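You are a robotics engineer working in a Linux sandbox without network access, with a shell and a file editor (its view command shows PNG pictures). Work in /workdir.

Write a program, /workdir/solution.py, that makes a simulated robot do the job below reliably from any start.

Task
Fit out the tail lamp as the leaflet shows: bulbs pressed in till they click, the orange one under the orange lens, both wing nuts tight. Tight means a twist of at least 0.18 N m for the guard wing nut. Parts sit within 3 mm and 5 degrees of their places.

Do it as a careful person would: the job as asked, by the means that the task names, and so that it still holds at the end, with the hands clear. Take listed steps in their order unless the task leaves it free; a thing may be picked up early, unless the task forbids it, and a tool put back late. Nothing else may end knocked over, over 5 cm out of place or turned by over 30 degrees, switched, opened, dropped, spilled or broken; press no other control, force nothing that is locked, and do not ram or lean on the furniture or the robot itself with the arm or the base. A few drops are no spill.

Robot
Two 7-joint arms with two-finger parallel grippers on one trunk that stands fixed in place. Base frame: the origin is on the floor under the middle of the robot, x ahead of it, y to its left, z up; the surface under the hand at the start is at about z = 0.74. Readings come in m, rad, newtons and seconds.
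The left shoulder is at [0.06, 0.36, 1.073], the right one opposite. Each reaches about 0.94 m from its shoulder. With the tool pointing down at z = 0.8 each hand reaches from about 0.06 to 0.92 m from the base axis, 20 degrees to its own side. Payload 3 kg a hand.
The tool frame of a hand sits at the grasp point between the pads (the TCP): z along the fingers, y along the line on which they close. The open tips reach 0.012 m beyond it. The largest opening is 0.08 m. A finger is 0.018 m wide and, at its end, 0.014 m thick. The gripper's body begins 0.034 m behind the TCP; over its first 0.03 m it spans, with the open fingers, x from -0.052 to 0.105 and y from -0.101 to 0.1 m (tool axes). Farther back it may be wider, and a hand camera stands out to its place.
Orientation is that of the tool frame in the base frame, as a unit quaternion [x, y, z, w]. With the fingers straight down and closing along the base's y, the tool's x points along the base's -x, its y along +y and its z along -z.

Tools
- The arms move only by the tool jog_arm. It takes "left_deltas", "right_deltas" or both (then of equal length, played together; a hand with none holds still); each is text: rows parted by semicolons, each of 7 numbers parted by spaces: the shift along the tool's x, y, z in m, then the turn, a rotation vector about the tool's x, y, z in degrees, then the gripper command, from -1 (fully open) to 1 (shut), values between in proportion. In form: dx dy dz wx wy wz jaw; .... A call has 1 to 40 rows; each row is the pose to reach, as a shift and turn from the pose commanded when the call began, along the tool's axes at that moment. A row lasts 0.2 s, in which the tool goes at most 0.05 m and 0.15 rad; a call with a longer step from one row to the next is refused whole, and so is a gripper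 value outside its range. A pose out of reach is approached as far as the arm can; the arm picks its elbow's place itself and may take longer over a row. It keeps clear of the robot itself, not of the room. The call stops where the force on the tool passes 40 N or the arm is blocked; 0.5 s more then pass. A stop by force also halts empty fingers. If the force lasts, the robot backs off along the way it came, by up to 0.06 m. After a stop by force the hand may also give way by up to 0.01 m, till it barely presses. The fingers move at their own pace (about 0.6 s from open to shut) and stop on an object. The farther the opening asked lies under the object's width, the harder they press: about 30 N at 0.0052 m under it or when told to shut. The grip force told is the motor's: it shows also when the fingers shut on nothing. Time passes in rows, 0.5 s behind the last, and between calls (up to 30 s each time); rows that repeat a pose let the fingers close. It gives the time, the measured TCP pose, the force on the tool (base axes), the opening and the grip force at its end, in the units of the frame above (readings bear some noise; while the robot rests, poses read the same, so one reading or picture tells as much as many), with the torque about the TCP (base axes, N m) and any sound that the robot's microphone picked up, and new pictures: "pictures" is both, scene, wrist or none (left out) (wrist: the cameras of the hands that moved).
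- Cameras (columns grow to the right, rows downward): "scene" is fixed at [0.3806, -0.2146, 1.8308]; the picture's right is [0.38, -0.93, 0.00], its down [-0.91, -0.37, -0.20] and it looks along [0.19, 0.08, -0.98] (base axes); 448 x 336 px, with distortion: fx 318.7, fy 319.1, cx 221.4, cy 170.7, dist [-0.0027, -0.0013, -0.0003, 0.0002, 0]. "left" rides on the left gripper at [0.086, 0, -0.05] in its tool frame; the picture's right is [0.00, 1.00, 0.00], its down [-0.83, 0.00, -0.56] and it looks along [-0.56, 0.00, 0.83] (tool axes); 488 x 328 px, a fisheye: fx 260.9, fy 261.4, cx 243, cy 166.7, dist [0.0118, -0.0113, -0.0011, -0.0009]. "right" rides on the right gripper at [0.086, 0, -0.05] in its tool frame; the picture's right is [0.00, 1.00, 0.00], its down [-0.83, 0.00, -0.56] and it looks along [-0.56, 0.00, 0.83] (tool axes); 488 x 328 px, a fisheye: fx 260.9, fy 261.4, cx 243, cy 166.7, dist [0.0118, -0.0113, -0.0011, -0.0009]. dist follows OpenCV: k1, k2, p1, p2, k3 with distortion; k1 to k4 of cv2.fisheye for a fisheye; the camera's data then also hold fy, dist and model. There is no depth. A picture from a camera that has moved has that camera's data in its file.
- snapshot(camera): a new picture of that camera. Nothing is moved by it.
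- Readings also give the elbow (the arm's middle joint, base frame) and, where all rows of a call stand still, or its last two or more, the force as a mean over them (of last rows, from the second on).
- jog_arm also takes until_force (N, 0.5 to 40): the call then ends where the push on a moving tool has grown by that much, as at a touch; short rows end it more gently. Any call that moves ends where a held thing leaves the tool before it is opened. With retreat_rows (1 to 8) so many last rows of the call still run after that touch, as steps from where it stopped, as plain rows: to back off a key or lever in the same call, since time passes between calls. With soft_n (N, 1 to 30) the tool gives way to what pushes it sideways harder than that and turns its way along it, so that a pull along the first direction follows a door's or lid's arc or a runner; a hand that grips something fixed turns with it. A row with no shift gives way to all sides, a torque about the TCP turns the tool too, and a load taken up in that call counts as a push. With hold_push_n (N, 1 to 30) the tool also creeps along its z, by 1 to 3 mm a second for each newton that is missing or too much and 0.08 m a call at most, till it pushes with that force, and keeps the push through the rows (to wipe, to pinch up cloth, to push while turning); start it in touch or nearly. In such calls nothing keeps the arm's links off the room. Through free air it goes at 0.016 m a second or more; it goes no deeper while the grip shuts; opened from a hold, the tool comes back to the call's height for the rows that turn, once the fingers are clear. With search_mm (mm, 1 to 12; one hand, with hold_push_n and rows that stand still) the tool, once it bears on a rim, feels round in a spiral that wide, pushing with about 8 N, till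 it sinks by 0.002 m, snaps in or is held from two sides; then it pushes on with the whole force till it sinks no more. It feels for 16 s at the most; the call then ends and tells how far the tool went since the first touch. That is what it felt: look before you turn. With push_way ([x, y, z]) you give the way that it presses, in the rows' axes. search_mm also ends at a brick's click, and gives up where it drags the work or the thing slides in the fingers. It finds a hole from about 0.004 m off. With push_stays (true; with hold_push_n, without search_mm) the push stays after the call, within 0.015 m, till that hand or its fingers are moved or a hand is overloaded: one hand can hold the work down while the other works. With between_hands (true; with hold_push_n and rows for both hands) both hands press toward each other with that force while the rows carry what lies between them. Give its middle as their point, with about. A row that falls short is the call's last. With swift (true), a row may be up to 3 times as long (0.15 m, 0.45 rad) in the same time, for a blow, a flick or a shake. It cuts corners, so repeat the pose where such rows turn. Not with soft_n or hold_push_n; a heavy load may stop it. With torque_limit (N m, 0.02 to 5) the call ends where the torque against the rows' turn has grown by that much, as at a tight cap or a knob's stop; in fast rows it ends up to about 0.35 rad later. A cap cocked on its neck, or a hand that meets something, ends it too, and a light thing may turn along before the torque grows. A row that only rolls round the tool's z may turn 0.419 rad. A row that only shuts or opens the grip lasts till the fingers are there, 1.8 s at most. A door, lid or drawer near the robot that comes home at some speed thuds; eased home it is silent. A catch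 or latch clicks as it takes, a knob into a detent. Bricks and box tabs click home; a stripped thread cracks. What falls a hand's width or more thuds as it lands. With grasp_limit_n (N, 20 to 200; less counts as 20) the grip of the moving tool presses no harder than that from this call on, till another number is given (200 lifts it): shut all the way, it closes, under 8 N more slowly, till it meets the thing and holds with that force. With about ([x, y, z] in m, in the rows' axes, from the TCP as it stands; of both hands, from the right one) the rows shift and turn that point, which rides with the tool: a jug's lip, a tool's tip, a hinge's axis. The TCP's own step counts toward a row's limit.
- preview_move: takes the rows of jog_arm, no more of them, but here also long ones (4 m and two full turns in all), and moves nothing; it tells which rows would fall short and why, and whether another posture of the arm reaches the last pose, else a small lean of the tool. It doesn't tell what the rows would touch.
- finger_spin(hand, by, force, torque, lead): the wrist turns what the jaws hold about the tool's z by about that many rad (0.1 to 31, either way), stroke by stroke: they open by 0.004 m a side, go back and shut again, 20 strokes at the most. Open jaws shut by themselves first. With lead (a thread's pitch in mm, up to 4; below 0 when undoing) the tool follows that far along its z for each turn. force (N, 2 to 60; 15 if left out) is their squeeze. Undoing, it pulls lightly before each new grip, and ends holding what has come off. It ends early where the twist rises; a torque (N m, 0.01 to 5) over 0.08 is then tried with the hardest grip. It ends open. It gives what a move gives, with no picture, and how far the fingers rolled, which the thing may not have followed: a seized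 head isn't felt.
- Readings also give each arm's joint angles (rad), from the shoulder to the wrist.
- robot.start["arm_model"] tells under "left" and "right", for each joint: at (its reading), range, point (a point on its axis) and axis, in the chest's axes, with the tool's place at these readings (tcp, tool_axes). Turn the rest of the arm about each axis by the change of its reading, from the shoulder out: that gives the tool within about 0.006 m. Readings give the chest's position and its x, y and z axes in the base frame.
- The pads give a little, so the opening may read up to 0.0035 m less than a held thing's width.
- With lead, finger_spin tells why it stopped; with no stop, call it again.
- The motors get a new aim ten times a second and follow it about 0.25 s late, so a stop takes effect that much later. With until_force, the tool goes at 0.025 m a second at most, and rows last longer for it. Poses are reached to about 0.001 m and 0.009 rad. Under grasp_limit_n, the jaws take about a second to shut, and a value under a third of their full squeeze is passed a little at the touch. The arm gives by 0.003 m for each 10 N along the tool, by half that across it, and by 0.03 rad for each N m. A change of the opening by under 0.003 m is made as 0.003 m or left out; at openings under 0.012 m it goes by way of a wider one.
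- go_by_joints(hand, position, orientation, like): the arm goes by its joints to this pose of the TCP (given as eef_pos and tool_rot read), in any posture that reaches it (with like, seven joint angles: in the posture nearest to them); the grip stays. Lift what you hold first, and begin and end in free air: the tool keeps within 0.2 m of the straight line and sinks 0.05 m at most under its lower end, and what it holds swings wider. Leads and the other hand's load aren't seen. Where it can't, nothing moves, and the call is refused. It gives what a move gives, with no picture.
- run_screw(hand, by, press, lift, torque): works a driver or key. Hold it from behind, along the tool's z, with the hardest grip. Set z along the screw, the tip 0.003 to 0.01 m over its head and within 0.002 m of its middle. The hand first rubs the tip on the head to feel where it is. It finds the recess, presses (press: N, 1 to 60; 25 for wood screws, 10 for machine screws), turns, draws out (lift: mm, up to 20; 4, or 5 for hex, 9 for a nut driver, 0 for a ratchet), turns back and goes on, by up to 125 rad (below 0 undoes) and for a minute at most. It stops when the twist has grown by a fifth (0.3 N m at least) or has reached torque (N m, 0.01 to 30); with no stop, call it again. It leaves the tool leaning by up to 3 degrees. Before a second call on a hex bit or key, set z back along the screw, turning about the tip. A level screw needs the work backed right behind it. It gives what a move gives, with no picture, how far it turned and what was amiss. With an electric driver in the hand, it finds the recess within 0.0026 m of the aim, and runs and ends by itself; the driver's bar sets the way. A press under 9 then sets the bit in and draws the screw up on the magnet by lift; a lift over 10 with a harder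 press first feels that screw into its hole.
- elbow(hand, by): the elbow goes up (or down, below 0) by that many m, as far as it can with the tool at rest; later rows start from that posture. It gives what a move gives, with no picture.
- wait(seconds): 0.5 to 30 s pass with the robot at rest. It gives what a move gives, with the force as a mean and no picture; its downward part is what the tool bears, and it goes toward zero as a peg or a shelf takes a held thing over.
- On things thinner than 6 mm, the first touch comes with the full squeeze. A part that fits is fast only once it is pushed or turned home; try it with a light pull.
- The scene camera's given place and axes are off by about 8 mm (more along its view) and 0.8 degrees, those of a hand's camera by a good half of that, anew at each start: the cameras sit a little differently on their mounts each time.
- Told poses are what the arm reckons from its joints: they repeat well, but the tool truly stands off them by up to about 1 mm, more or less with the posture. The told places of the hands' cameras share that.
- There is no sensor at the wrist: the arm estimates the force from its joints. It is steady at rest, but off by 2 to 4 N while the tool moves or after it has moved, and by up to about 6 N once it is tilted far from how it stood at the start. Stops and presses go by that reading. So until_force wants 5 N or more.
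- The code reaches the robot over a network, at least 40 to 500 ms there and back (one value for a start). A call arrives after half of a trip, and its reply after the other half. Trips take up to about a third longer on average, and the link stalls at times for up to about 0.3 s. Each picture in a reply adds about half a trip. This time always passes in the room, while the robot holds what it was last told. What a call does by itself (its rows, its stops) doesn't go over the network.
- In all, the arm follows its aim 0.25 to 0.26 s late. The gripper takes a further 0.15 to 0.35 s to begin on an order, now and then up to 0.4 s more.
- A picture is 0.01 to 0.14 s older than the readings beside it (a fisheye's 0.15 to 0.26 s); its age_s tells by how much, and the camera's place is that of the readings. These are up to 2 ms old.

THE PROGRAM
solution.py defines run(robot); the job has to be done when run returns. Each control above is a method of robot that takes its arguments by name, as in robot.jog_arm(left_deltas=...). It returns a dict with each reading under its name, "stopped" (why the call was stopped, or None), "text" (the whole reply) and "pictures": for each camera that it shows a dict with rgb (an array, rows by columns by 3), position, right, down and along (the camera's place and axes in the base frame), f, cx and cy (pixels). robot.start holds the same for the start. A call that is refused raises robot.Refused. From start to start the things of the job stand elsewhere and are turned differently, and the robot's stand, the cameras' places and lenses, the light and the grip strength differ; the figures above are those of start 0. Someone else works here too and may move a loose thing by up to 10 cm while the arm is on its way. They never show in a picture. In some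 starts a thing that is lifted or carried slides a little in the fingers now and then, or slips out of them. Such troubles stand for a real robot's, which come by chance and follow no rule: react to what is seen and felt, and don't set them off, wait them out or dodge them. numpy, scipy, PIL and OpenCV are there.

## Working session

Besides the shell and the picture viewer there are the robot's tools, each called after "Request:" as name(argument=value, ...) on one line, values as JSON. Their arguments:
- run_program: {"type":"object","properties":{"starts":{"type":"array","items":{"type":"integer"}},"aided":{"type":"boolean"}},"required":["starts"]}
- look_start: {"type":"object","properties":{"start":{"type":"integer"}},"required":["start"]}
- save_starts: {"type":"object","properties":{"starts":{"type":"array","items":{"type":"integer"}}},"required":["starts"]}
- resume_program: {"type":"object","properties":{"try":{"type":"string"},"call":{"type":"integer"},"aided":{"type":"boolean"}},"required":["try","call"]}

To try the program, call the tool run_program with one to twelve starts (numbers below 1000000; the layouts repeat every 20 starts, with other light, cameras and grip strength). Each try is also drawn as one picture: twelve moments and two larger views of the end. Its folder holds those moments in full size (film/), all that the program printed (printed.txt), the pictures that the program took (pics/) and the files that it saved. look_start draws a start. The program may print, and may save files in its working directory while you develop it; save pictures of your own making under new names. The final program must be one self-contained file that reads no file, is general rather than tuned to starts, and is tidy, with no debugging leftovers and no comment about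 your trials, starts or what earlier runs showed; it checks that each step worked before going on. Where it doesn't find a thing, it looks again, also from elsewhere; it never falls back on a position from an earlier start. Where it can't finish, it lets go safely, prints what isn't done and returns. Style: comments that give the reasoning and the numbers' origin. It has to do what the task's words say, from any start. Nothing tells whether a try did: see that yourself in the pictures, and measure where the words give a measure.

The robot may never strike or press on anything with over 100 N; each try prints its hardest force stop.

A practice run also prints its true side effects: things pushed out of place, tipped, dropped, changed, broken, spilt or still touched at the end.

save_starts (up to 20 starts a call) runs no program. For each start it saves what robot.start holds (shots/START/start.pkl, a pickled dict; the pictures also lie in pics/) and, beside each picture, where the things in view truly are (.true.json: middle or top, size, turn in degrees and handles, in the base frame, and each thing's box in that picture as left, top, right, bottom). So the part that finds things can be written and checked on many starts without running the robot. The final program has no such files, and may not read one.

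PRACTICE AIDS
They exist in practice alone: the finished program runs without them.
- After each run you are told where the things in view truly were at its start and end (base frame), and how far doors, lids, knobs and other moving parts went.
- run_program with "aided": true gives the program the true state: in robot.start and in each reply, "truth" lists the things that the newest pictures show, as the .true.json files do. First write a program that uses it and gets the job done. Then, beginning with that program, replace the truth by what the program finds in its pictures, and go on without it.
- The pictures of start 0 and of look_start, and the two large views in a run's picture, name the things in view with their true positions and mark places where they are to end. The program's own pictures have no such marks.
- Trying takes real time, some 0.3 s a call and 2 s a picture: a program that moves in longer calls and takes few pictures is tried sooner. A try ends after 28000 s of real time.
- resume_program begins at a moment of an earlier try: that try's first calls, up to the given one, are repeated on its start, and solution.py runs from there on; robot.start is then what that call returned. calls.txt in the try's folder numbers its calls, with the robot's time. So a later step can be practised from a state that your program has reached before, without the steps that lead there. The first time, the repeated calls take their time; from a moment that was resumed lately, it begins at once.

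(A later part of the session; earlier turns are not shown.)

```bash
cd /workdir && cat src/c_hand.py src/d_lamp.py
```

```text
# ------------------------------------------------------------------------------------------------
# Arms
# ------------------------------------------------------------------------------------------------

# The hand's shape in its tool frame: the gripper's body, a bracket, the camera and the wrist.
BODY_BLOCKS = [block((-20, 20), (-102, 102), (-110, -34)), block((-52, -20), (-16, 16), (-80, -45)),
               block((20, 112), (-13, 13), (-85, -50)), block((-48, 48), (-48, 48), (-230, -110), 48)]
FINGERTIP = 0.012  # beyond the TCP


def finger_blocks(opening):
    """Both fingers in the tool frame; each slants outward from its pad up to the body."""
    w = opening / MM / 2
    return [block((-x, x), (side * (w + inner), side * (w + outer)), zs) for side in (1, -1)
            for x, inner, outer, zs in ((9, 0, 14, (-8, 12)), (10, 3, 20, (-17, -8)), (11, 6, 27, (-34, -17)))]


def sighting(point, distance, axes):
    """The pose with these axes that has the point in the middle of the hand's picture."""
    return point - axes @ (CAMERA_AT + CAMERA_ALONG * distance), axes


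class Hand:
    """One arm with its gripper and camera. A pose is (TCP, tool axes) in the base frame."""

    def __init__(self, robot, readings, name):
        self.robot, self.readings, self.name = robot, readings, name
        self.side = 1 if name == "left" else -1
        self.chest = np.array(readings["chest position"])
        self.model = {key: np.array(value) for key, value in readings["arm_model"][name].items()}
        self.shoulder = self.chest + self.model["point"][0]
        self.opening = self.width  # the opening last asked for
        self.held = None  # the part in the fingers, told in the tool frame
        self.heard = ""  # the sounds during this hand's moves
        # Set by calibration: the camera's seat and colour cast, and what this arm tells too much.
        self.mount, self.dark_grey, self.bias = np.zeros(6), np.ones(3), np.zeros(3)

    def read(self, key):
        return self.readings[f"{self.name}_{key}"]

    @property
    def tcp(self):
        return self.read("eef_pos") - self.bias

    @property
    def axes(self):
        return Rotation.from_quat(self.read("tool_rot")).as_matrix()

    @property
    def width(self):
        return self.read("gripper_width")

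    @property
    def blocks(self):
        return [b.placed(self.tcp, self.axes) for b in finger_blocks(self.width) + BODY_BLOCKS]

    def outward(self, point):
        return bearing(point - self.shoulder)

    def easy_yaw(self, point):
        """The yaw at which the last joint stands in the middle of its range of 328 degrees."""
        return self.outward(point) - 45 * self.side

    def lean_and_yaw(self, point, axes):
        """Splits an orientation; the yaw is unwrapped so that no turn runs through the joint's stop."""
        hinge = np.cross(-Z, axes[:, 2])
        lean = unit(hinge) * np.arctan2(np.linalg.norm(hinge), -axes[2, 2])
        yaw = bearing(Rotation.from_rotvec(-lean).as_matrix() @ axes @ DOWN[:, 0])
        easy = self.easy_yaw(point)
        return lean, easy + wrap(yaw - easy)

    def wring(self, point, axes):
        """How far the last joint stands from the middle of its range in this pose."""
        return abs(self.lean_and_yaw(point, axes)[1] - self.easy_yaw(point))

    def within_reach(self, point, axes):
        """A quick test, from the arm's model.

        The wrist lies 0.21 m behind the TCP and 0.088 m off the tool's axis. Upper arm and forearm
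        are 0.327 and 0.393 m long, and the forearm's own axis dips 12 degrees more. Fingers that point
        farther outward than that axis would make the wrist flip over.
        """
        back = point - 0.21 * axes[:, 2] - self.shoulder
        wrist = back - 0.088 * unit(back - axes[:, 2] * (back @ axes[:, 2]))
        span = np.linalg.norm(wrist)
        if not 0.2 < span < 0.711:
            return False
        dip = np.degrees(np.arccos((span ** 2 + 0.393 ** 2 - 0.327 ** 2) / (2 * span * 0.393))) + 12
        lean = np.degrees(np.arctan2(axes[:, 2] @ way(bearing(wrist)), -axes[2, 2]))
        return lean < angle_between(wrist, -Z) - dip + 5 and self.wring(point, axes) + angle_between(axes[:, 2], -Z) < 154

    def pose_at(self, joints):
        """The pose at these joint angles (rad), by the robot's own model of the arm."""
        model = self.model
        point, axes = model["tcp"], model["tool_axes"].T
        spins = Rotation.from_rotvec(model["axis"] * (joints - model["at"])[:, None]).as_matrix()
        for pivot, spin in zip(model["point"][::-1], spins[::-1]):
            point, axes = pivot + spin @ (point - pivot), spin @ axes
        return self.chest + point - self.bias, axes

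    def posture(self, pose):
        """The joint angles for this pose, with the elbow straight up or nearly so; None if there are none."""
        point, axes = pose

        def misses(joints, upright):
            at, turned_to = self.pose_at(joints)
            return np.r_[at - point, 0.1 * (turned_to - axes).ravel(), upright * joints[2]]

        outward, (low, high) = self.outward(point), self.model["range"].T
        yaw = self.lean_and_yaw(point, axes)[1]
        guess = np.radians([-self.side * outward, 20, 0, 115, 0, 45, self.side * (yaw - outward)])
        joints = np.clip(guess, low + 0.1, high - 0.1)
        for upright in (0.05, 0.002):
            fit = least_squares(misses, joints, bounds=(low + 0.05, high - 0.05), ftol=1e-4, args=(upright,))
            joints = fit.x
            if np.abs(fit.fun[:-1]).max() < MM and abs(joints[2]) < 0.5:
                return joints
        return None

    def swing_to(self, pose, joints, halvings=2):
        """Goes by the joints: straight moves alone let the elbow drift, till it meets the wall.

        Where the robot finds no way, it is given the same way in halves.
        """
        point, axes = pose
        try:
            stopped = self.call(self.robot.go_by_joints, hand=self.name, position=(point + self.bias).tolist(),
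                                orientation=Rotation.from_matrix(axes).as_quat().tolist(), like=joints.tolist())
        except Refusal:
            if not halvings:
                raise
            midway = (self.read("joint angles") + joints) / 2
            self.swing_to(self.pose_at(midway), midway, halvings - 1)
            return self.swing_to(pose, joints, halvings - 1)
        if stopped:
            raise Trouble(f"the {self.name} hand did not get where it was sent ({stopped})")

    def steps(self, poses, stride=0.045, swing=8.0):
        """Cuts the way through the poses into rows of at most this stride and swing."""
        rows, (p0, r0) = [], (self.tcp, self.axes)
        for p1, r1 in poses:
            (lean0, yaw0), (lean1, yaw1) = self.lean_and_yaw(p0, r0), self.lean_and_yaw(p1, r1)
            angle = np.degrees(np.linalg.norm(lean1 - lean0)) + abs(yaw1 - yaw0)
            count = int(max(1, np.ceil(np.linalg.norm(p1 - p0) / stride), np.ceil(angle / swing)))
            for f in np.arange(1, count + 1) / count:
                lean = Rotation.from_rotvec(lean0 + f * (lean1 - lean0)).as_matrix()
                rows.append((p0 + f * (p1 - p0), lean @ tool(yaw0 + f * (yaw1 - yaw0))))
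            p0, r0 = p1, r1
        return rows

    def deltas(self, rows):
        p0, r0 = self.tcp, self.axes
        jaw = np.clip(1 - self.opening / 0.04, -1, 1)
        numbers = [[*(r0.T @ (p - p0)), *Rotation.from_matrix(r0.T @ r).as_rotvec(degrees=True), jaw]
                   for p, r in rows]
        return {f"{self.name}_deltas": ";".join(" ".join(f"{v:.5f}" for v in row) for row in numbers)}

    def call(self, control, **arguments):
        """One call; tells why it was stopped ('' if it wasn't)."""
        width = self.width
        try:
            reply = control(**arguments)
        except self.robot.Refused as refusal:
            raise Refusal(f"a move was refused: {refusal}")
        self.readings.clear()
        self.readings.update(reply)
        self.heard += str(reply.get("heard") or "")
        stopped = reply["stopped"] or ""
        if self.held and ("left the tool" in stopped or self.width < 0.4 * width):
            name, self.held = self.held.kind.name, None
            raise Trouble(f"the {name} slipped out of the {self.name} hand")
        return stopped

    def play(self, rows, **options):
        for first in range(0, len(rows), 40):
            stopped = self.call(self.robot.jog_arm, **self.deltas(rows[first:first + 40]), **options)
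            if stopped:
                return stopped
        return ""

    def move(self, *poses, stride=0.045):
        """Goes through free air. Each pose is told twice, so that the arm doesn't cut the corner."""
        stopped = self.play(self.steps([pose for pose in poses for _ in range(2)], stride))
        if not stopped and np.linalg.norm(self.tcp - poses[-1][0]) > 0.004:
            stopped = self.play(self.steps(poses[-1:] * 2, stride))  # a load had bent the arm at the start
        if stopped or np.linalg.norm(self.tcp - poses[-1][0]) > 0.008:
            raise Trouble(f"the {self.name} hand did not get where it was sent ({stopped or 'out of reach'})")

    def shift(self, by, stride=0.02):
        self.move((self.tcp + by, self.axes), stride=stride)

    def roll(self, point, axes, degrees, swing=22.0, **options):
        """From this pose, turns about the tool's z alone, which may go faster than other turns."""
        angles = np.linspace(0, degrees, int(np.ceil(abs(degrees) / swing)) + 1)[1:]
        rows = self.steps([(point, axes)], 0.007) + [(point, axes @ turn(Z, angle)) for angle in angles]
        return self.play(rows, **options)

    def home_in(self, pose):
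        """The joints stick a little, so the arm lands up to a millimetre off; it is sent again if so."""
        for _ in range(4):
            if np.linalg.norm(self.tcp - pose[0]) < 0.6 * MM:
                return
            self.play(self.steps([pose, pose]))

    def feel(self, pose, force=8, stride=0.004):
        """Goes toward the pose till it touches, the last 6 mm slowly; tells how far short it stopped."""
        point, axes = pose
        rest = [(point + unit(self.tcp - point) * mm * MM, axes) for mm in (6, 4.5, 3, 1.5, 0)]
        self.play(self.steps(rest, stride), until_force=force)
        return np.linalg.norm(self.tcp - point)

    def press(self):
        """Presses down till something snaps or the robot's limit of 40 N is near, and eases off again.

        The arm gives by 0.3 mm for each newton, so each step adds 7 N at most.
        """
        start, asked = self.tcp[2], 0.0
        while asked < 0.02 and "snap" not in self.heard and self.read("contact_force")[2] < 34:
            if self.play([(self.tcp - 2 * MM * Z, self.axes)]):
                return
            asked += 2 * MM
        self.play([(at_height(self.tcp, 2 * self.tcp[2] - start + asked), self.axes)])

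    def stand(self, rows=1, **options):
        """Rows that don't move, for the grip or for the robot's own ways of pressing."""
        row = f"0 0 0 0 0 0 {np.clip(1 - self.opening / 0.04, -1, 1):.4f}"
        return self.call(self.robot.jog_arm, **{f"{self.name}_deltas": ";".join([row] * rows)}, **options)

    def shut(self, force):
        self.opening = 0.0
        self.stand(grasp_limit_n=force)

    def open(self, opening):
        self.held, self.opening = None, opening
        self.stand()

    def look(self):
        """A new picture, with the hand's own fingers and body masked."""
        view = View(self.robot.snapshot(camera=self.name)["pictures"][self.name], self.mount, self.dark_grey, self.bias)
        view.hide([b.grown(2 * MM) for b in self.blocks[:7]])
        return view


# ------------------------------------------------------------------------------------------------
# Finding the lamp, and with it the true seat of each hand camera
# ------------------------------------------------------------------------------------------------

TABLE_Z, BOARD_Z, HOUSING_Z = 0.740, 0.752, 0.790
SOCKET_Z = 0.7736  # top of the four pale socket discs, 22 mm across


@dataclass
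class Lamp:
    """The lamp's frame, with its origin on the floor under the middle of the socket row."""
    middle: np.ndarray
    yaw: float

    @property
    def axes(self):
        return turn(Z, self.yaw)

    def at(self, x, y, z):
        return at_height(self.middle, 0) + self.axes @ [x, y, z]

    def place(self, blocks):
        return [b.placed(self.at(0, 0, 0), self.axes) for b in blocks]


def find_socket_row(view):
    """The lamp, roughly: four pale discs in a row, each in a black well. None if not seen."""
    points = grid(np.array([0.6, 0.0, SOCKET_Z]), 0.24, 0.42, 2 * MM)
    seen = view.sample(np.ones(view.rgb.shape[:2], np.float32), points) > 0.99
    light = np.log(view.sample(view.rgb.mean(2), points) + 8)
    radius = np.hypot(*np.mgrid[-12:13, -12:13]) * 2 * MM
    disc, well = radius <= 10 * MM, (radius >= 19 * MM) & (radius <= 24 * MM)
    brightest_well = cv2.dilate(light, well.astype(np.uint8))
    contrast = cv2.filter2D(light, -1, disc / disc.sum()) - brightest_well
    contrast = cv2.dilate(np.clip(contrast, 0, 0.5) * seen, np.ones((3, 3), np.uint8))
    best = (0.0, None, None)
    for yaw in range(-30, 31):
        total = sum(np.roll(contrast, np.round(-y * way(yaw + 90)[:2] / (2 * MM)).astype(int), (0, 1))
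                    for y in SOCKET_YS)
        total = cv2.GaussianBlur(total, (0, 0), 1.0)
        if total.max() > best[0]:
            best = (total.max(), points[np.unravel_index(total.argmax(), total.shape)], yaw)
    return Lamp(*best[1:]) if best[0] > 1.6 else None


def socket_pixel(view, guess):
    """Where the socket disc near the guess shows in the picture; None unless it is seen whole."""
    step = 0.25 * MM
    for half in (0.028, 0.018):
        points = grid(guess, half, half, step)
        grey = view.sample(view.rgb.mean(2), points)
        pale = grey > (np.percentile(grey, 92) + np.percentile(grey, 30)) / 2
        outlines = cv2.findContours(pale.astype(np.uint8), cv2.RETR_EXTERNAL, cv2.CHAIN_APPROX_NONE)[0]
        discs = []
        for outline in outlines:
            radius = cv2.minEnclosingCircle(outline)[1]
            if 9 * MM < radius * step < 14 * MM and cv2.contourArea(outline) > 0.88 * np.pi * radius ** 2:
                discs.append(cv2.moments(outline))
        if len(discs) != 1:
            return None
        guess = points[0, 0] + np.array([discs[0]["m01"], discs[0]["m10"], 0]) / discs[0]["m00"] * step
    return view.pixels(guess)


def calibrate(views, rough):
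    """Fits a camera's mount and the lamp's place to the socket discs, as seen from several sides.

    The mount's told place is off by millimetres, while the fits of this job leave about one.
    """
    seen = [(view, y, socket_pixel(view, rough.at(0, y, SOCKET_Z))) for view in views for y in SOCKET_YS]
    seen = [s for s in seen if s[2] is not None]

    def misses(q):
        for view in views:
            view.calibrate(q[:6], view.dark_grey)
        errors = [view.pixels(at_height(q[6:8], SOCKET_Z) + y * way(q[8] + 90)) - uv for view, y, uv in seen]
        return np.concatenate(errors + [q[:3] / 0.025, q[3:6] / 0.05])  # a weak pull to the told mount

    fit = least_squares(misses, np.r_[np.zeros(6), rough.middle[:2], rough.yaw], x_scale=[MM] * 8 + [0.1],
                        loss="soft_l1", f_scale=0.4)
    if len(seen) < 2 * len(views) or np.median(np.abs(misses(fit.x))) > 0.5:
        raise Trouble("the sockets were not seen well enough to place the camera")
    return fit.x[:6], Lamp(at_height(fit.x[6:8], SOCKET_Z), fit.x[8])


def housing_colour(views, lamp):
    """The mean colour of the housing's top between the wells, without its glints."""
    strips = np.concatenate([grid(lamp.at(0, y, HOUSING_Z), 0.03, 0.006, 2 * MM) for y in (-0.084, 0, 0.084)])
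    colours = np.concatenate([view.sample(view.rgb, strips).reshape(-1, 3) for view in views])
    colours = colours[colours.min(1) > 1]
    return colours[colours[:, 1] <= np.percentile(colours[:, 1], 80)].mean(0)
```

```bash
cd /workdir && cat src/e_bench.py src/f_grasps.py
```

```text
# ------------------------------------------------------------------------------------------------
# The bench: what is fixed round the lamp, and where the parts were last seen
# ------------------------------------------------------------------------------------------------

# Blocks in the lamp's frame (x away from the robot, y to its left, z from the floor).
TABLE = block((-330, 430), (-575, 575), (600, 740))
WALL = block((-900, 900), (-700, -575), (600, 2000))
BOARD = block((-58.5, 260), (-398, 398), (740, 752))
HOUSING = block((-45, 45), (-191, 191), (752, 790), 12)
LABEL_STRIP = block((-57, 46), (-193, 193), (752, 755))
GROMMET = block((-9, 9), (185, 204), (755, 780))
STUDS = [block((-3, 3), (y - 3, y + 3), (790, 812), 3) for y in (STUD_Y / MM, -STUD_Y / MM)]
HOLDERS = [block((x - 9, x + 9), (y - 14, y + 14), (752, 764)) for x in (-13, 46.5) for y in (249.5, 309)]
PEGS = [block((119, 124), (y - 2.5, y + 2.5), (752, 760), 2.5) for y in (249, 314)]
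LEAFLET = block((-2, 60), (-240, 240), (0, 310)).placed(np.array([0.283, 0, TABLE_Z]), turn(Y, 30))

# Where each kind belongs: its places along the lamp, as the leaflet shows them, and the height of its middle.
SEATS = {ORANGE_BULB: (SOCKET_YS[:1], 0.787), CLEAR_BULB: (SOCKET_YS[1:], 0.787), BOWL: (SOCKET_YS, 0.773),
         ORANGE_LENS: (SOCKET_YS[:1], 0.801), RED_LENS: (SOCKET_YS[1:3], 0.801), WHITE_LENS: (SOCKET_YS[3:], 0.801),
         GUARD: ((0,), 0.814), NUT: ((STUD_Y, -STUD_Y), 0.807)}

GOOD_MATCH = 0.5  # right fits come to 0.6 to 0.95, wrong ones to under 0.45


class Bench:
    def __init__(self, lamp):
        self.lamp = lamp
        self.loose, self.fitted = [], []
        self.ground = lamp.place([TABLE, BOARD])
        self.fixed = lamp.place([*HOLDERS, *PEGS, WALL, LEAFLET])

    def surface(self, points):
        """The height of the table or the board under these points."""
        return np.where(self.ground[1].distance(np.asarray(points) * [1, 1, 0] + Z * 0.746) < 0, BOARD_Z, TABLE_Z)

    def lamp_blocks(self):
        return self.lamp.place([HOUSING, LABEL_STRIP, GROMMET, *STUDS]) + [b for p in self.fitted for b in p.blocks]

    def obstacles(self, but=()):
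        return self.fixed + self.lamp_blocks() + [b for p in self.loose if p not in but for b in p.blocks]

    def missing(self, kind):
        return kind.count - sum(p.kind is kind for p in self.loose + self.fitted)

    def seat(self, kind):
        """The next part of this kind as it is to sit. The sockets' slots run along the lamp."""
        ys, z = SEATS[kind]
        free = [place for place in (self.lamp.at(0, y, z) for y in ys)
                if not any(p.kind is kind and level_distance(p.centre, place) < 0.02 for p in self.fitted)]
        return Part(kind, free[0], self.lamp.axes @ turn(Z, 90 if kind in BULBS else 0))

    def update(self, views, middle, half):
        """Brings what is known of the loose parts up to date, in a square round this point."""
        for view in views:
            view.hide([b.grown(2 * MM) for b in self.lamp_blocks() + self.fixed[-1:]])
        near = [p for p in self.loose if np.abs(p.centre - middle)[:2].max() < half and best_views(p, views)]
        self.loose = [p for p in self.loose if p not in near]
        for part in self.loose:
            cover(part, views)
        for kind in KINDS:
            for part in near:
                if part.kind is kind:
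                    self.admit(part, views)
            for guess in self.guesses(kind, views, middle, half + 0.1) if self.missing(kind) else ():
                if self.missing(kind):
                    self.admit(guess, views)

    def admit(self, guess, views):
        """Fits the guess to the pictures, and keeps it if it matches and lies free on the bench."""
        clear = best_views(guess, views)
        if not clear or guess.filled(clear) < -0.7:
            return
        part = settle(guess, clear)
        seen = part.match > GOOD_MATCH and part.filled(views) > part.kind.least_fill and best_views(part, clear)
        lies = TABLE_Z - 0.008 < part.hull[:, 2].min() < BOARD_Z + 0.02
        if seen and lies and distances(part.skin, self.obstacles(), 0.01).min() > -0.007:
            cover(part, views)
            self.loose.append(self.rested(part, unit(part.centre - np.mean([v.place for v in clear], 0))))

    def rested(self, part, sight):
        """Pictures tell distance and tilt least well, so a part that nearly lies flat is laid flat."""
        axes, off = part.axes, wrap(part.tilt, 90)
        if abs(off) < 7:
            axes = turn(np.cross(axes[:, 2], Z), off) @ axes
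        gap = distances(Part(part.kind, part.centre, axes).hull, self.ground, 0.01).min()
        return Part(part.kind, part.centre - sight / sight[2] * gap * (gap < 0.004), axes, part.match)

    def guesses(self, kind, views, middle, half, step=2.5 * MM):
        """Likely poses of this kind: where its shape from above best fits a map of its colour."""
        points = grid(at_height(middle, 0), min(half, 0.32), half, step)
        points[..., 2] = self.surface(points)
        shown = kind.rests[0][1] + np.vstack([corners for corners, _ in kind.pieces])[:, 2].mean() * kind.rests[0][0][2, 2]
        colour = np.array([view.sample(view.likeness(kind.colour), points + Z * shown) for view in views])
        evidence = colour.sum(0) / np.maximum(1, (colour != 0).sum(0)).astype(np.float32)
        evidence *= self.ground[0].distance(points - 0.07 * Z) < -0.02  # what lies beyond the table is pale too
        poses = [(turn(Z, yaw) @ axes, height) for axes, height in kind.rests for yaw in kind.yaws]
        reach = int(max(np.linalg.norm(corners, axis=1).max() for corners, _ in kind.pieces) / step) + 4
        scores = []
        for axes, _ in poses:
            shape = Part(kind, np.zeros(3), axes).draw((2 * reach + 1,) * 2, lambda p: p[:, 1::-1] / step + reach)
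            rim = cv2.dilate(shape, np.ones((7, 7), np.uint8)) - cv2.dilate(shape, np.ones((3, 3), np.uint8))
            template = 0.7 * shape / shape.sum() - 0.3 * rim / rim.sum()
            scores.append(cv2.filter2D(evidence, -1, template, borderType=cv2.BORDER_CONSTANT))
        score, which = np.max(scores, 0), np.argmax(scores, 0)
        for _ in range(12):
            cell = np.unravel_index(score.argmax(), score.shape)
            if score[cell] < 0.0:
                return
            axes, height = poses[which[cell]]
            yield Part(kind, points[cell] + Z * height, axes)
            score[np.linalg.norm(points - points[cell], axis=-1) < 0.6 * reach * step] = -1


def best_views(part, views):
    """The two nearest views that show most of the part."""
    enough = 0.45 if part.kind is GUARD else 0.7
    clear = [view for view in views if part.visible(view) > enough]
    return sorted(clear, key=lambda view: np.linalg.norm(view.place - part.centre))[:2]


def cover(part, views):
    """Hides a part that is accounted for, so that it isn't taken for something else."""
    for view in views:
        if part.visible(view) > 0:
            view.hidden |= cv2.dilate(part.silhouette(view), np.ones((3, 3), np.uint8))


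# ------------------------------------------------------------------------------------------------
# Grasps: the ways to take each kind of part, and the room that the hand needs for them
# ------------------------------------------------------------------------------------------------

@dataclass(eq=False)
class Grasp:
    tcp: np.ndarray
    axes: np.ndarray
    opening: float  # on the way in and out
    width: float  # that the jaws read when shut on the part
    cost: float = 0.0
    slack: float = 2.5 * MM  # by how much that reading may be off
    feel: float = 0.0  # how much deeper the fingers may go, to rest on what is under them
    attitude: np.ndarray = None  # how the hand is to lean when it lays the part down, if not as it took it

    @property
    def pose(self):
        return self.tcp, self.axes

    def backed_off(self, distance):
        return self.tcp - distance * self.axes[:, 2], self.axes


def round_grasps(part, direct):
    """Across the top of a bowl or lens. The pads take 8 mm of a bowl's wall, and stay above a lens's flange."""
    rise, width = (0.015, 0.057) if part.kind is BOWL else (0.0105, 0.056)
    ups = [part.axes[:, 2]] if direct else [part.axes[:, 2], Z]
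    for up, yaw, lean in product(ups, range(0, 360, 15), (0, 8) if direct else (0, 12, 24)):
        axes = frame(way(yaw), -up) @ turn(Y, -lean)
        for opening, extra in ((0.070, 0), (0.064, 1)):
            yield Grasp(part.centre + rise * part.axes[:, 2], axes, opening, width, lean / 4 + extra)


def bulb_grasps(part, direct):
    """A direct grasp takes the collar's end, camera toward the blade, and leaves the dome to the other hand."""
    dome = part.axes[:, 2]
    level = unit(at_height(dome, 0))
    ways = [(frame(-dome, -Z + dome * dome[2]), (-6, -9))]
    if not direct:
        ways = [(frame(side * level, -Z), (-9, -3, 3, 9, 15)) for side in (1, -1)]
    for axes, alongs in ways:
        for along, roll, rise, opening in product(alongs, (0, 12, -12, 24, -24), (6, 8), (28, 25)):
            rolled = axes @ turn(X, roll)
            cost = abs(roll) / 8 + (rise - 6) / 2 + (28 - opening) / 3 + abs(along - (-6 if direct else 3)) / 6
            yield Grasp(part.centre + (along * dome - rise * rolled[:, 2]) * MM, rolled, opening * MM, 0.019, cost)
    if direct:
        return
    for side, aside in product((90, -90), (0, 3, -3)):
        axes = frame(turn(Z, side) @ level, -Z)  # end to end, for a bulb that lies against something
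        yield Grasp(part.centre + (aside * axes[:, 0] + 5 * Z) * MM, axes, 0.054, 0.045, 6 + abs(aside) / 3, 5 * MM)
    # A bulb wedged between things is pinched by the very tips, which hold till 3 mm over its axis.
    for side, along, roll, rise in product((1, -1), (-6, 3, 9), (0, 12, -12), (13, 15.5)):
        axes = frame(side * dome, -Z + dome * dome[2]) @ turn(X, roll)
        cost = 4 + abs(roll) / 8 + (rise - 13) + abs(along - 3) / 6
        yield Grasp(part.centre + (along * dome - rise * axes[:, 2]) * MM, axes, 0.026, 0.018, cost, 3.5 * MM, 3 * MM)


def guard_grasps(part, direct):
    """By the middle of its bar, 14 by 6 mm. A leaning hand reaches farther, but lets the guard rock."""
    for side, lean in product((1, -1), (0,) if direct else range(10, 40, 3)):
        outward = unit(part.axes[:, 0] * part.axes[0, 0])
        axes = turn(np.cross(outward, Z), lean) @ frame(side * np.cross(Z, outward), -Z)
        width = 0.0136 if direct else 0.0155
        yield Grasp(part.at([0, 0, 0.016]) - 0.004 * axes[:, 2], axes, 0.028, width, lean / 10)


def standing(nut):
    return nut.tilt < 30


def nut_grasps(part, direct):
    """A standing nut is taken by the flats of its wings, and goes to its stud.

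    A nut on its side is pinched between base and wings, and goes to the other hand; the left wrist
    can only offer it with the wings toward the tool's -y. All other grasps serve to lay it so.
    """
    if standing(part):
        for side in (1, -1):
            yield Grasp(part.centre + 0.013 * Z, frame(side * part.axes[:, 0], -Z), 0.016, 0.003)
        return
    ground = max(part.hull[:, 2].min(), BOARD_Z if part.centre[2] > BOARD_Z + 3 * MM else TABLE_Z)
    wings = unit(at_height(part.axes[:, 2], 0))

    def reaching(point, axes):
        """The TCP that has the point in line with the fingers, whose lowest edge is 1 mm over the ground."""
        height = ground + MM + 0.009 * abs(axes[2, 0]) - FINGERTIP * axes[2, 2]
        return point + axes[:, 2] * (height - point[2]) / axes[2, 2]

    if direct:
        for lean in (0, 9, -9, 18, -18):
            axes = frame(np.cross(wings, Z), -Z) @ turn(Y, lean)
            if abs(part.tilt - 90) < 12 and abs(axes[:, 2] @ part.axes[:, 0]) < 0.4:
                yield Grasp(reaching(part.centre - MM * wings, axes), axes, 0.028, 0.0173, abs(abs(lean) - 9) / 12, 1.5 * MM)
        return
    if part.tilt > 102 and abs(part.axes[2, 0]) < 0.17:  # on both wing tips: it is tipped onto its side
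        for side, lean in product((1, -1), (16, 0)):
            axes = frame(side * wings, -Z) @ turn(Y, -lean * side)
            attitude = turn(np.cross(wings, Z), part.tilt - 85) @ axes
            yield Grasp(reaching(part.at(0.0023 * Z), axes), axes, 0.040, 0.031, 1 - lean / 16, 3 * MM, 0, attitude)
    for yaw, lean, aside in product(bearing(wings) + np.arange(0, 360, 15), (0, 8, 16, 24), (0, 5, -5)):
        axes = frame(way(yaw), -Z) @ turn(Y, -lean)
        span = (part.corners - part.centre) @ axes[:, 1]
        middle = part.centre + axes[:, 1] * (span.max() + span.min()) / 2 + aside * MM * way(yaw)
        askew = abs(wrap(yaw - bearing(wings) - 90, 180))
        cost = 4 + lean / 8 + askew / 5 + abs(aside) / 3
        yield Grasp(reaching(middle, axes), axes, round(np.ptp(span) + 0.009, 3), 0.020, cost, 0.014)


def grasps(part, direct):
    """The direct grasps serve to fit the part; the others only to lay it down in a better place."""
    ways = {CLEAR_BULB: bulb_grasps, ORANGE_BULB: bulb_grasps, GUARD: guard_grasps, NUT: nut_grasps}
    return ways.get(part.kind, round_grasps)(part, direct)


@lru_cache
def hand_skin(opening, width):
    """Points on the hand, with the fingers both open and shut, and the extra room that each needs.

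    The body meets things far harder than the fingers do, so it keeps farther off.
    """
    fingers = np.vstack([b.skin(0.0045) for b in finger_blocks(opening) + finger_blocks(width)])
    body = np.vstack([b.skin(0.012) for b in BODY_BLOCKS])
    return np.vstack([fingers, body]), np.r_[np.zeros(len(fingers)), np.full(len(body), 5 * MM)]


def room(poses, opening, width, obstacles, cap):
    """The gap between the hand and the nearest obstacle in each of the poses."""
    points, extra = hand_skin(opening, width)
    placed = np.array([tcp + points @ axes.T for tcp, axes in poses])
    return np.minimum((distances(placed, obstacles, cap + extra.max()) - extra).min(1), cap)


def ranked(hand, options, obstacles, ground):
    """The grasps that this hand can reach and has room for, as (cost, grasp), the best first."""
    scored, ample = [], 6 * MM
    # Fingers may come close to the ground's top at no cost, but not to the board's edge.
    obstacles = obstacles + [b.placed(-ample * Z, np.eye(3)) for b in ground]
    for g in options:
        if hand.within_reach(*g.pose) and room([g.pose], g.opening, g.width, ground, MM)[0] > 0:
            gap = room([g.pose], g.opening, g.width, obstacles, ample)[0]
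            if gap > 1.2 * MM:
                scored.append((g.cost + ((ample - gap) / (2 * MM)) ** 2 + (hand.wring(*g.pose) / 120) ** 2, g))
    return sorted(scored, key=lambda pair: pair[0])
```

```bash
cd /workdir && cat src/g_worker.py
```

```text
# ------------------------------------------------------------------------------------------------
# Moving about the bench: looking, picking up and laying down
# ------------------------------------------------------------------------------------------------

# Looks at the sockets for calibration: (place along the lamp, distance, yaw, pitch), for the left arm.
CALIBRATION_LOOKS = ((0.11, 0.2, 0, 30), (0.09, 0.17, -90, 5), (-0.08, 0.2, 0, 0), (0, 0.17, 80, 5))
# Looks over the whole bench, from 0.28 m: (x, y in the lamp's frame, pitch).
SURVEY_LOOKS = {"left": ((0, 0.27, 20), (0.14, 0.29, 5), (-0.08, 0.06, 20), (0.15, 0.05, 0)),
                "right": ((0.15, -0.03, 0), (0.12, -0.32, 5), (-0.03, -0.32, 20))}
LANE_X = -0.13  # the strip of table in front of the board, which both hands reach with ease


class Worker:
    def __init__(self, robot):
        self.readings = dict(robot.start)
        self.left, self.right = self.hands = [Hand(robot, self.readings, name) for name in ("left", "right")]
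        self.bench, self.calibrated = None, False
        self.rounds = 0  # of troubles so far; looks are varied by it, so that a poor one isn't repeated

    def other(self, hand):
        return self.right if hand is self.left else self.left

    def park(self, hand):
        rest = np.array([0.42, 0.41 * hand.side + (self.bench.lamp.middle[1] if self.bench else 0), 1.0])
        if np.linalg.norm(hand.tcp - rest) > 0.02:
            self.travel(hand, (rest, DOWN), alone=False)

    def travel(self, hand, pose, alone=True):
        """Goes up, across and down. Across is as low as is clear, so that what slips doesn't fall far."""
        if alone:
            self.park(self.other(hand))
        start, (goal, axes) = hand.tcp, pose
        obstacles = self.bench.obstacles() + self.bench.ground if self.bench else []
        load = hand.held.skin[::3] if hand.held else np.zeros((1, 3))
        for floor in (min(start[2], goal[2]) if self.bench else 1.0) + np.arange(0, 0.25, 0.015):
            up, over = (at_height(start, max(start[2], floor)), hand.axes), (at_height(goal, max(goal[2], floor)), axes)
            joints = hand.posture(over)
            if joints is None:
                raise Trouble(f"the {hand.name} hand can't reach where it is needed")
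            swing = [hand.pose_at(q) for q in np.linspace(hand.read("joint angles"), joints, 30)]
            swing = [(tcp + (up[0] - start) * (1 - n / 29), rotation) for n, (tcp, rotation) in enumerate(swing)]
            carried = np.array([tcp + load @ rotation.T for tcp, rotation in swing])
            if min(distances(carried, obstacles, 0.02).min(),
                   room(swing, round(hand.width, 2), round(hand.opening, 2), obstacles, 0.02).min()) > 0.018:
                break
        if floor > start[2] + MM or (hand.opening > 0 and abs(hand.opening - hand.width) > 0.004):
            hand.move(up)
        hand.swing_to(over, joints)
        if floor > goal[2] + MM:
            hand.move(pose)

    def look(self, hand):
        view = hand.look()
        view.hide([b.grown(0.01) for b in self.other(hand).blocks])
        return view

    def look_at(self, hand, point, distance, yaw, pitch):
        """Where the arm is too short for that look, the hand leans outward."""
        axes = turn(Z, yaw) @ turn(Y, pitch) @ DOWN
        poses = [sighting(point, distance, turn(way(hand.outward(point) - 90), lean) @ axes) for lean in range(0, 50, 10)]
        hand.opening = 0.08
        self.travel(hand, next((pose for pose in poses if hand.within_reach(*pose)), poses[0]))
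        return self.look(hand)

    def find_lamp(self):
        """Finds the lamp and calibrates both cameras on it. The right arm's reckoning sets the frame."""
        for x, y in ((0.6, 0), (0.6, -0.15), (0.5, 0.1), (0.7, 0), (0.45, -0.1)):
            first = self.look_at(self.right, np.array([x, y, SOCKET_Z]), 0.32, 0, 15)
            rough = find_socket_row(first)
            if rough:
                break
        else:
            raise Trouble("the lamp was not found")
        self.bench, lamps = Bench(rough), []
        for hand, views in ((self.right, [first]), (self.left, [])):
            hand.bias = np.zeros(3)
            for y, distance, yaw, pitch in CALIBRATION_LOOKS + ((0, 0.3, 0, 15),) * (not views):
                point = rough.at(0.01 * (self.rounds % 3), y * hand.side, SOCKET_Z)
                views.append(self.look_at(hand, point, distance, yaw * hand.side, pitch))
            hand.mount, lamp = calibrate(views, rough)
            hand.dark_grey = housing_colour(views, lamp)
            lamps.append(lamp)
        self.left.bias = lamps[1].middle - lamps[0].middle
        self.bench, self.calibrated = Bench(lamps[0]), True

    def survey(self):
        """Looks over the whole bench; after troubles, from other places that reach farther out."""
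        spread, farther = ((1, 0), (1.25, 0), (1, -0.1), (0.8, 0.03))[self.rounds % 4]
        views = []
        for hand in sorted(self.hands, key=lambda h: abs(h.tcp[1] - self.bench.lamp.middle[1])):
            for x, y, pitch in SURVEY_LOOKS[hand.name]:
                views.append(self.look_at(hand, self.bench.lamp.at(x + farther, y * spread, BOARD_Z), 0.28, 0, pitch))
        self.bench.update(views, self.bench.lamp.at(0, 0, 0), 0.6)

    def close_views(self, hand, part):
        """Two views from a quarter turn apart, as near and as upright as there is room and reach for."""
        outward, views = hand.outward(part.centre), []
        sides = sorted((1, -1), key=lambda s: angle_between(hand.axes[:, 0], -way(outward + 45 * s)))
        nearest, spread, swing = (0.2, 0.08, 20) if part.kind is GUARD else (0.15, 0, 45)
        for side in sides:
            yaw = outward + swing * side + (0, -25, 25)[self.rounds % 3]
            point = part.centre + spread * side * unit(part.axes[:, 1] * part.axes[1, 1])
            poses = [sighting(point, nearest + farther, tool(yaw, lean, outward))
                     for farther in (0, 0.03, 0.06, 0.1) for lean in (0, 12, 24, 36)]
            gaps = room(poses, 0.08, 0.08, self.bench.obstacles(), 0.02)
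            good = [pose for pose, gap in zip(poses, gaps) if gap > 0.016 and hand.within_reach(*pose)]
            if not good:
                raise Trouble(f"the {hand.name} hand can't look at the {part.kind.name}")
            hand.opening = 0.08
            self.travel(hand, good[0])
            views.append(self.look(hand))
        return views

    def inspect(self, hand, part):
        """Looks closely at a part and its neighbours; gives those that were seen anew."""
        before = list(self.bench.loose)
        self.bench.update(self.close_views(hand, part), part.centre, 0.05)
        return [p for p in self.bench.loose if p not in before and level_distance(p.centre, part.centre) < 0.06]

    def placing(self, hand, held, width):
        """The hand's best pose for setting the held part on its seat; None if it can't.

        A bulb first only meets its socket. The fingers don't fit into the well beside a bowl, so
        that is let go with their tips 2 mm over the housing.
        """
        seat, options = self.bench.seat(held.kind), []
        overs = (9.6,) if held.kind in BULBS else (16, 18, 20, 23) if held.kind is BOWL else (0,)
        for over, yaw in product(overs, range(0, 360, 15 if held.kind in (BOWL, *LENSES) else 180)):
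            axes = turn(Z, yaw) @ seat.axes @ held.axes.T
            tcp = seat.centre + over * MM * Z - axes @ held.centre
            cost = angle_between(axes[:, 0], hand.axes[:, 0]) / 180 + 2 * over
            options.append(Grasp(tcp, axes, round(width + 0.009, 3), round(width, 3), cost))
        return next((g for _, g in ranked(hand, options, self.bench.obstacles(), self.bench.ground)), None)

    def plans(self, parts, hands):
        """Ways to go on, the best first, as (direct, hand, part, grasp).

        Either a part is taken so that one of these hands can fit it, or it is first moved to a
        better place, or else a neighbour is moved out of its way.
        """
        neighbours = [p for p in self.bench.loose
                      if p not in parts and any(distances(q.skin, p.blocks, 0.05).min() < 0.03 for q in parts)]
        for direct, candidates, takers in ((True, parts, hands), (False, parts, self.hands), (False, neighbours, self.hands)):
            options = []
            for part, hand in product(candidates, takers):
                far_side = max(0, hand.side * (self.bench.lamp.middle[1] - part.centre[1])) / 0.1
                good = ranked(hand, grasps(part, direct), self.bench.obstacles([part]), self.bench.ground)
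                options += [(cost + far_side, hand, part, grasp) for cost, grasp in good[:8]]
            for _, hand, part, grasp in sorted(options, key=lambda option: option[0]):
                needs_seat = direct and part.kind not in (*BULBS, NUT)
                if not needs_seat or self.placing(hand, part.within(*grasp.pose), grasp.width):
                    yield direct, hand, part, grasp

    def fetch(self, kinds, hands, wanted=lambda part: True):
        """Takes up a part so that one of these hands can fit it, and gives that hand.

        The easiest part goes first, which makes room round the others. A hand takes only what its
        own camera has seen from close by.
        """
        inspected = {}
        for _ in range(16):
            if not any(p.kind in kinds for p in self.bench.loose):
                self.survey()
            parts = [p for p in self.bench.loose if p.kind in kinds and wanted(p)]
            if not parts:
                raise Trouble(f"no {kinds[0].name} lies as it is needed")
            for direct, hand, part, grasp in self.plans(parts, hands):
                if hand.posture(grasp.pose) is not None:
                    break
            else:
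                part = next((p for p in parts if p not in inspected), None)
                if part is None:
                    raise Trouble(f"there is no room to take the {parts[0].kind.name}")
                hand = self.left if part.centre[1] > 0 else self.right
            if inspected.get(part) is not hand:
                inspected.update({p: hand for p in self.inspect(hand, part)})
                continue
            self.pick(hand, part, grasp)
            if direct:
                return hand
            self.lay_down(hand, hands[0] if len(hands) == 1 else hand, grasp.attitude)
            inspected = {}
        raise Trouble(f"the {kinds[0].name} could not be brought to lie well")

    def pick(self, hand, part, grasp):
        hand.opening = grasp.opening
        self.travel(hand, grasp.backed_off(0.04))
        hand.home_in(grasp.backed_off(0.04))
        # A last look, since someone may have moved the part while the arm was on its way.
        view = self.look(hand)
        again = refine(part, [view], (0.01, 0.01, 0.001, 3, 3, 20))
        if again.match < 0.35 or across(again.centre - part.centre, part.centre - view.place) > 2.5 * MM:
            self.bench.loose.remove(part)
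            raise Trouble(f"the {part.kind.name} is no longer where it was seen")
        short = hand.feel(grasp.backed_off(-grasp.feel), force=7 if grasp.feel else 10) - grasp.feel
        if short > 3 * MM:
            raise Trouble(f"the fingers met something {short / MM:.0f} mm over the {part.kind.name}")
        hand.shut(part.kind.grip)
        if abs(hand.width - grasp.width) > grasp.slack:
            raise Trouble(f"the grip on the {part.kind.name} reads {hand.width / MM:.1f} mm")
        # The pads have centred and squared the part between them.
        hand.held = part.within(hand.tcp, grasp.axes)
        hand.held.centre[1] = part.within(*grasp.pose).centre[1]
        self.bench.loose.remove(part)
        hand.shift(0.03 * Z)

    def lower(self, hand, pose, beyond=2 * MM, start=0.02):
        """Lowers the held part till it touches; tells how far over the pose that was."""
        tcp, axes = pose
        self.travel(hand, (tcp + start * Z, axes))
        hand.home_in((tcp + start * Z, axes))
        hand.feel((tcp - beyond * Z, axes), stride=0.003)
        return hand.tcp[2] - tcp[2]

    def let_go(self, hand, spread=0.009):
        hand.open(min(0.08, hand.width + spread))
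        hand.shift(-0.04 * hand.axes[:, 2])

    def free_spots(self, hand, attitude):
        """Poses in which the hand can lay its part on the lane."""
        held, width, obstacles = hand.held, round(hand.width, 3), self.bench.obstacles()
        opening = round(width + 0.01, 3)
        points, extra = hand_skin(opening, width)
        yaws = np.array([90, -90]) - bearing(attitude @ held.axes[:, 1]) if held.kind is GUARD else range(0, 360, 20)
        for axes in (turn(Z, yaw) @ attitude for yaw in yaws):
            hanging = held.placed(np.zeros(3), axes)
            lowest, skin = min(hanging.hull[:, 2].min(), (points @ axes[2] - extra).min()), hanging.skin[::5]
            for x, y in product((LANE_X, LANE_X - 0.05, LANE_X - 0.1), np.arange(-0.24, 0.33, 0.04)):
                tcp = self.bench.lamp.at(x, y, TABLE_Z) - at_height(hanging.centre, lowest)
                if hand.within_reach(tcp, axes) and min(level_distance(tcp, h.shoulder) for h in self.hands) > 0.38:
                    gap = distances(skin + tcp, obstacles, 0.04).min()
                    cost = (0.04 - gap) * 60 + level_distance(tcp, hand.tcp) * 5 + (hand.wring(tcp, axes) / 150) ** 2
                    if gap > 0.015:
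                        yield Grasp(tcp, axes, opening, width, cost)

    def lay_down(self, hand, next_hand, attitude=None):
        """Lays the held part on a free spot, if it can so that the next hand has a good grasp of it there."""
        obstacles = self.bench.obstacles()
        spots = sorted(self.free_spots(hand, hand.axes if attitude is None else attitude), key=lambda spot: spot.cost)

        def handy(spot):
            part = hand.held.placed(*spot.pose)
            first = list(islice(chain(grasps(part, True), grasps(part, False)), 2))
            return any(cost < first[0].cost + 1.5 for cost, _ in ranked(next_hand, first, obstacles, self.bench.ground))

        for spot in chain(filter(handy, spots), spots):
            if any(cost < spot.cost + 2 for cost, _ in ranked(hand, [spot], obstacles, [])) and hand.posture(spot.pose) is not None:
                self.lower(hand, spot.pose, beyond=MM)
                self.bench.loose.append(hand.held.placed(hand.tcp, hand.axes))
                return self.let_go(hand, 0.01)
        raise Trouble(f"there is no free spot for the {hand.held.kind.name}")
```

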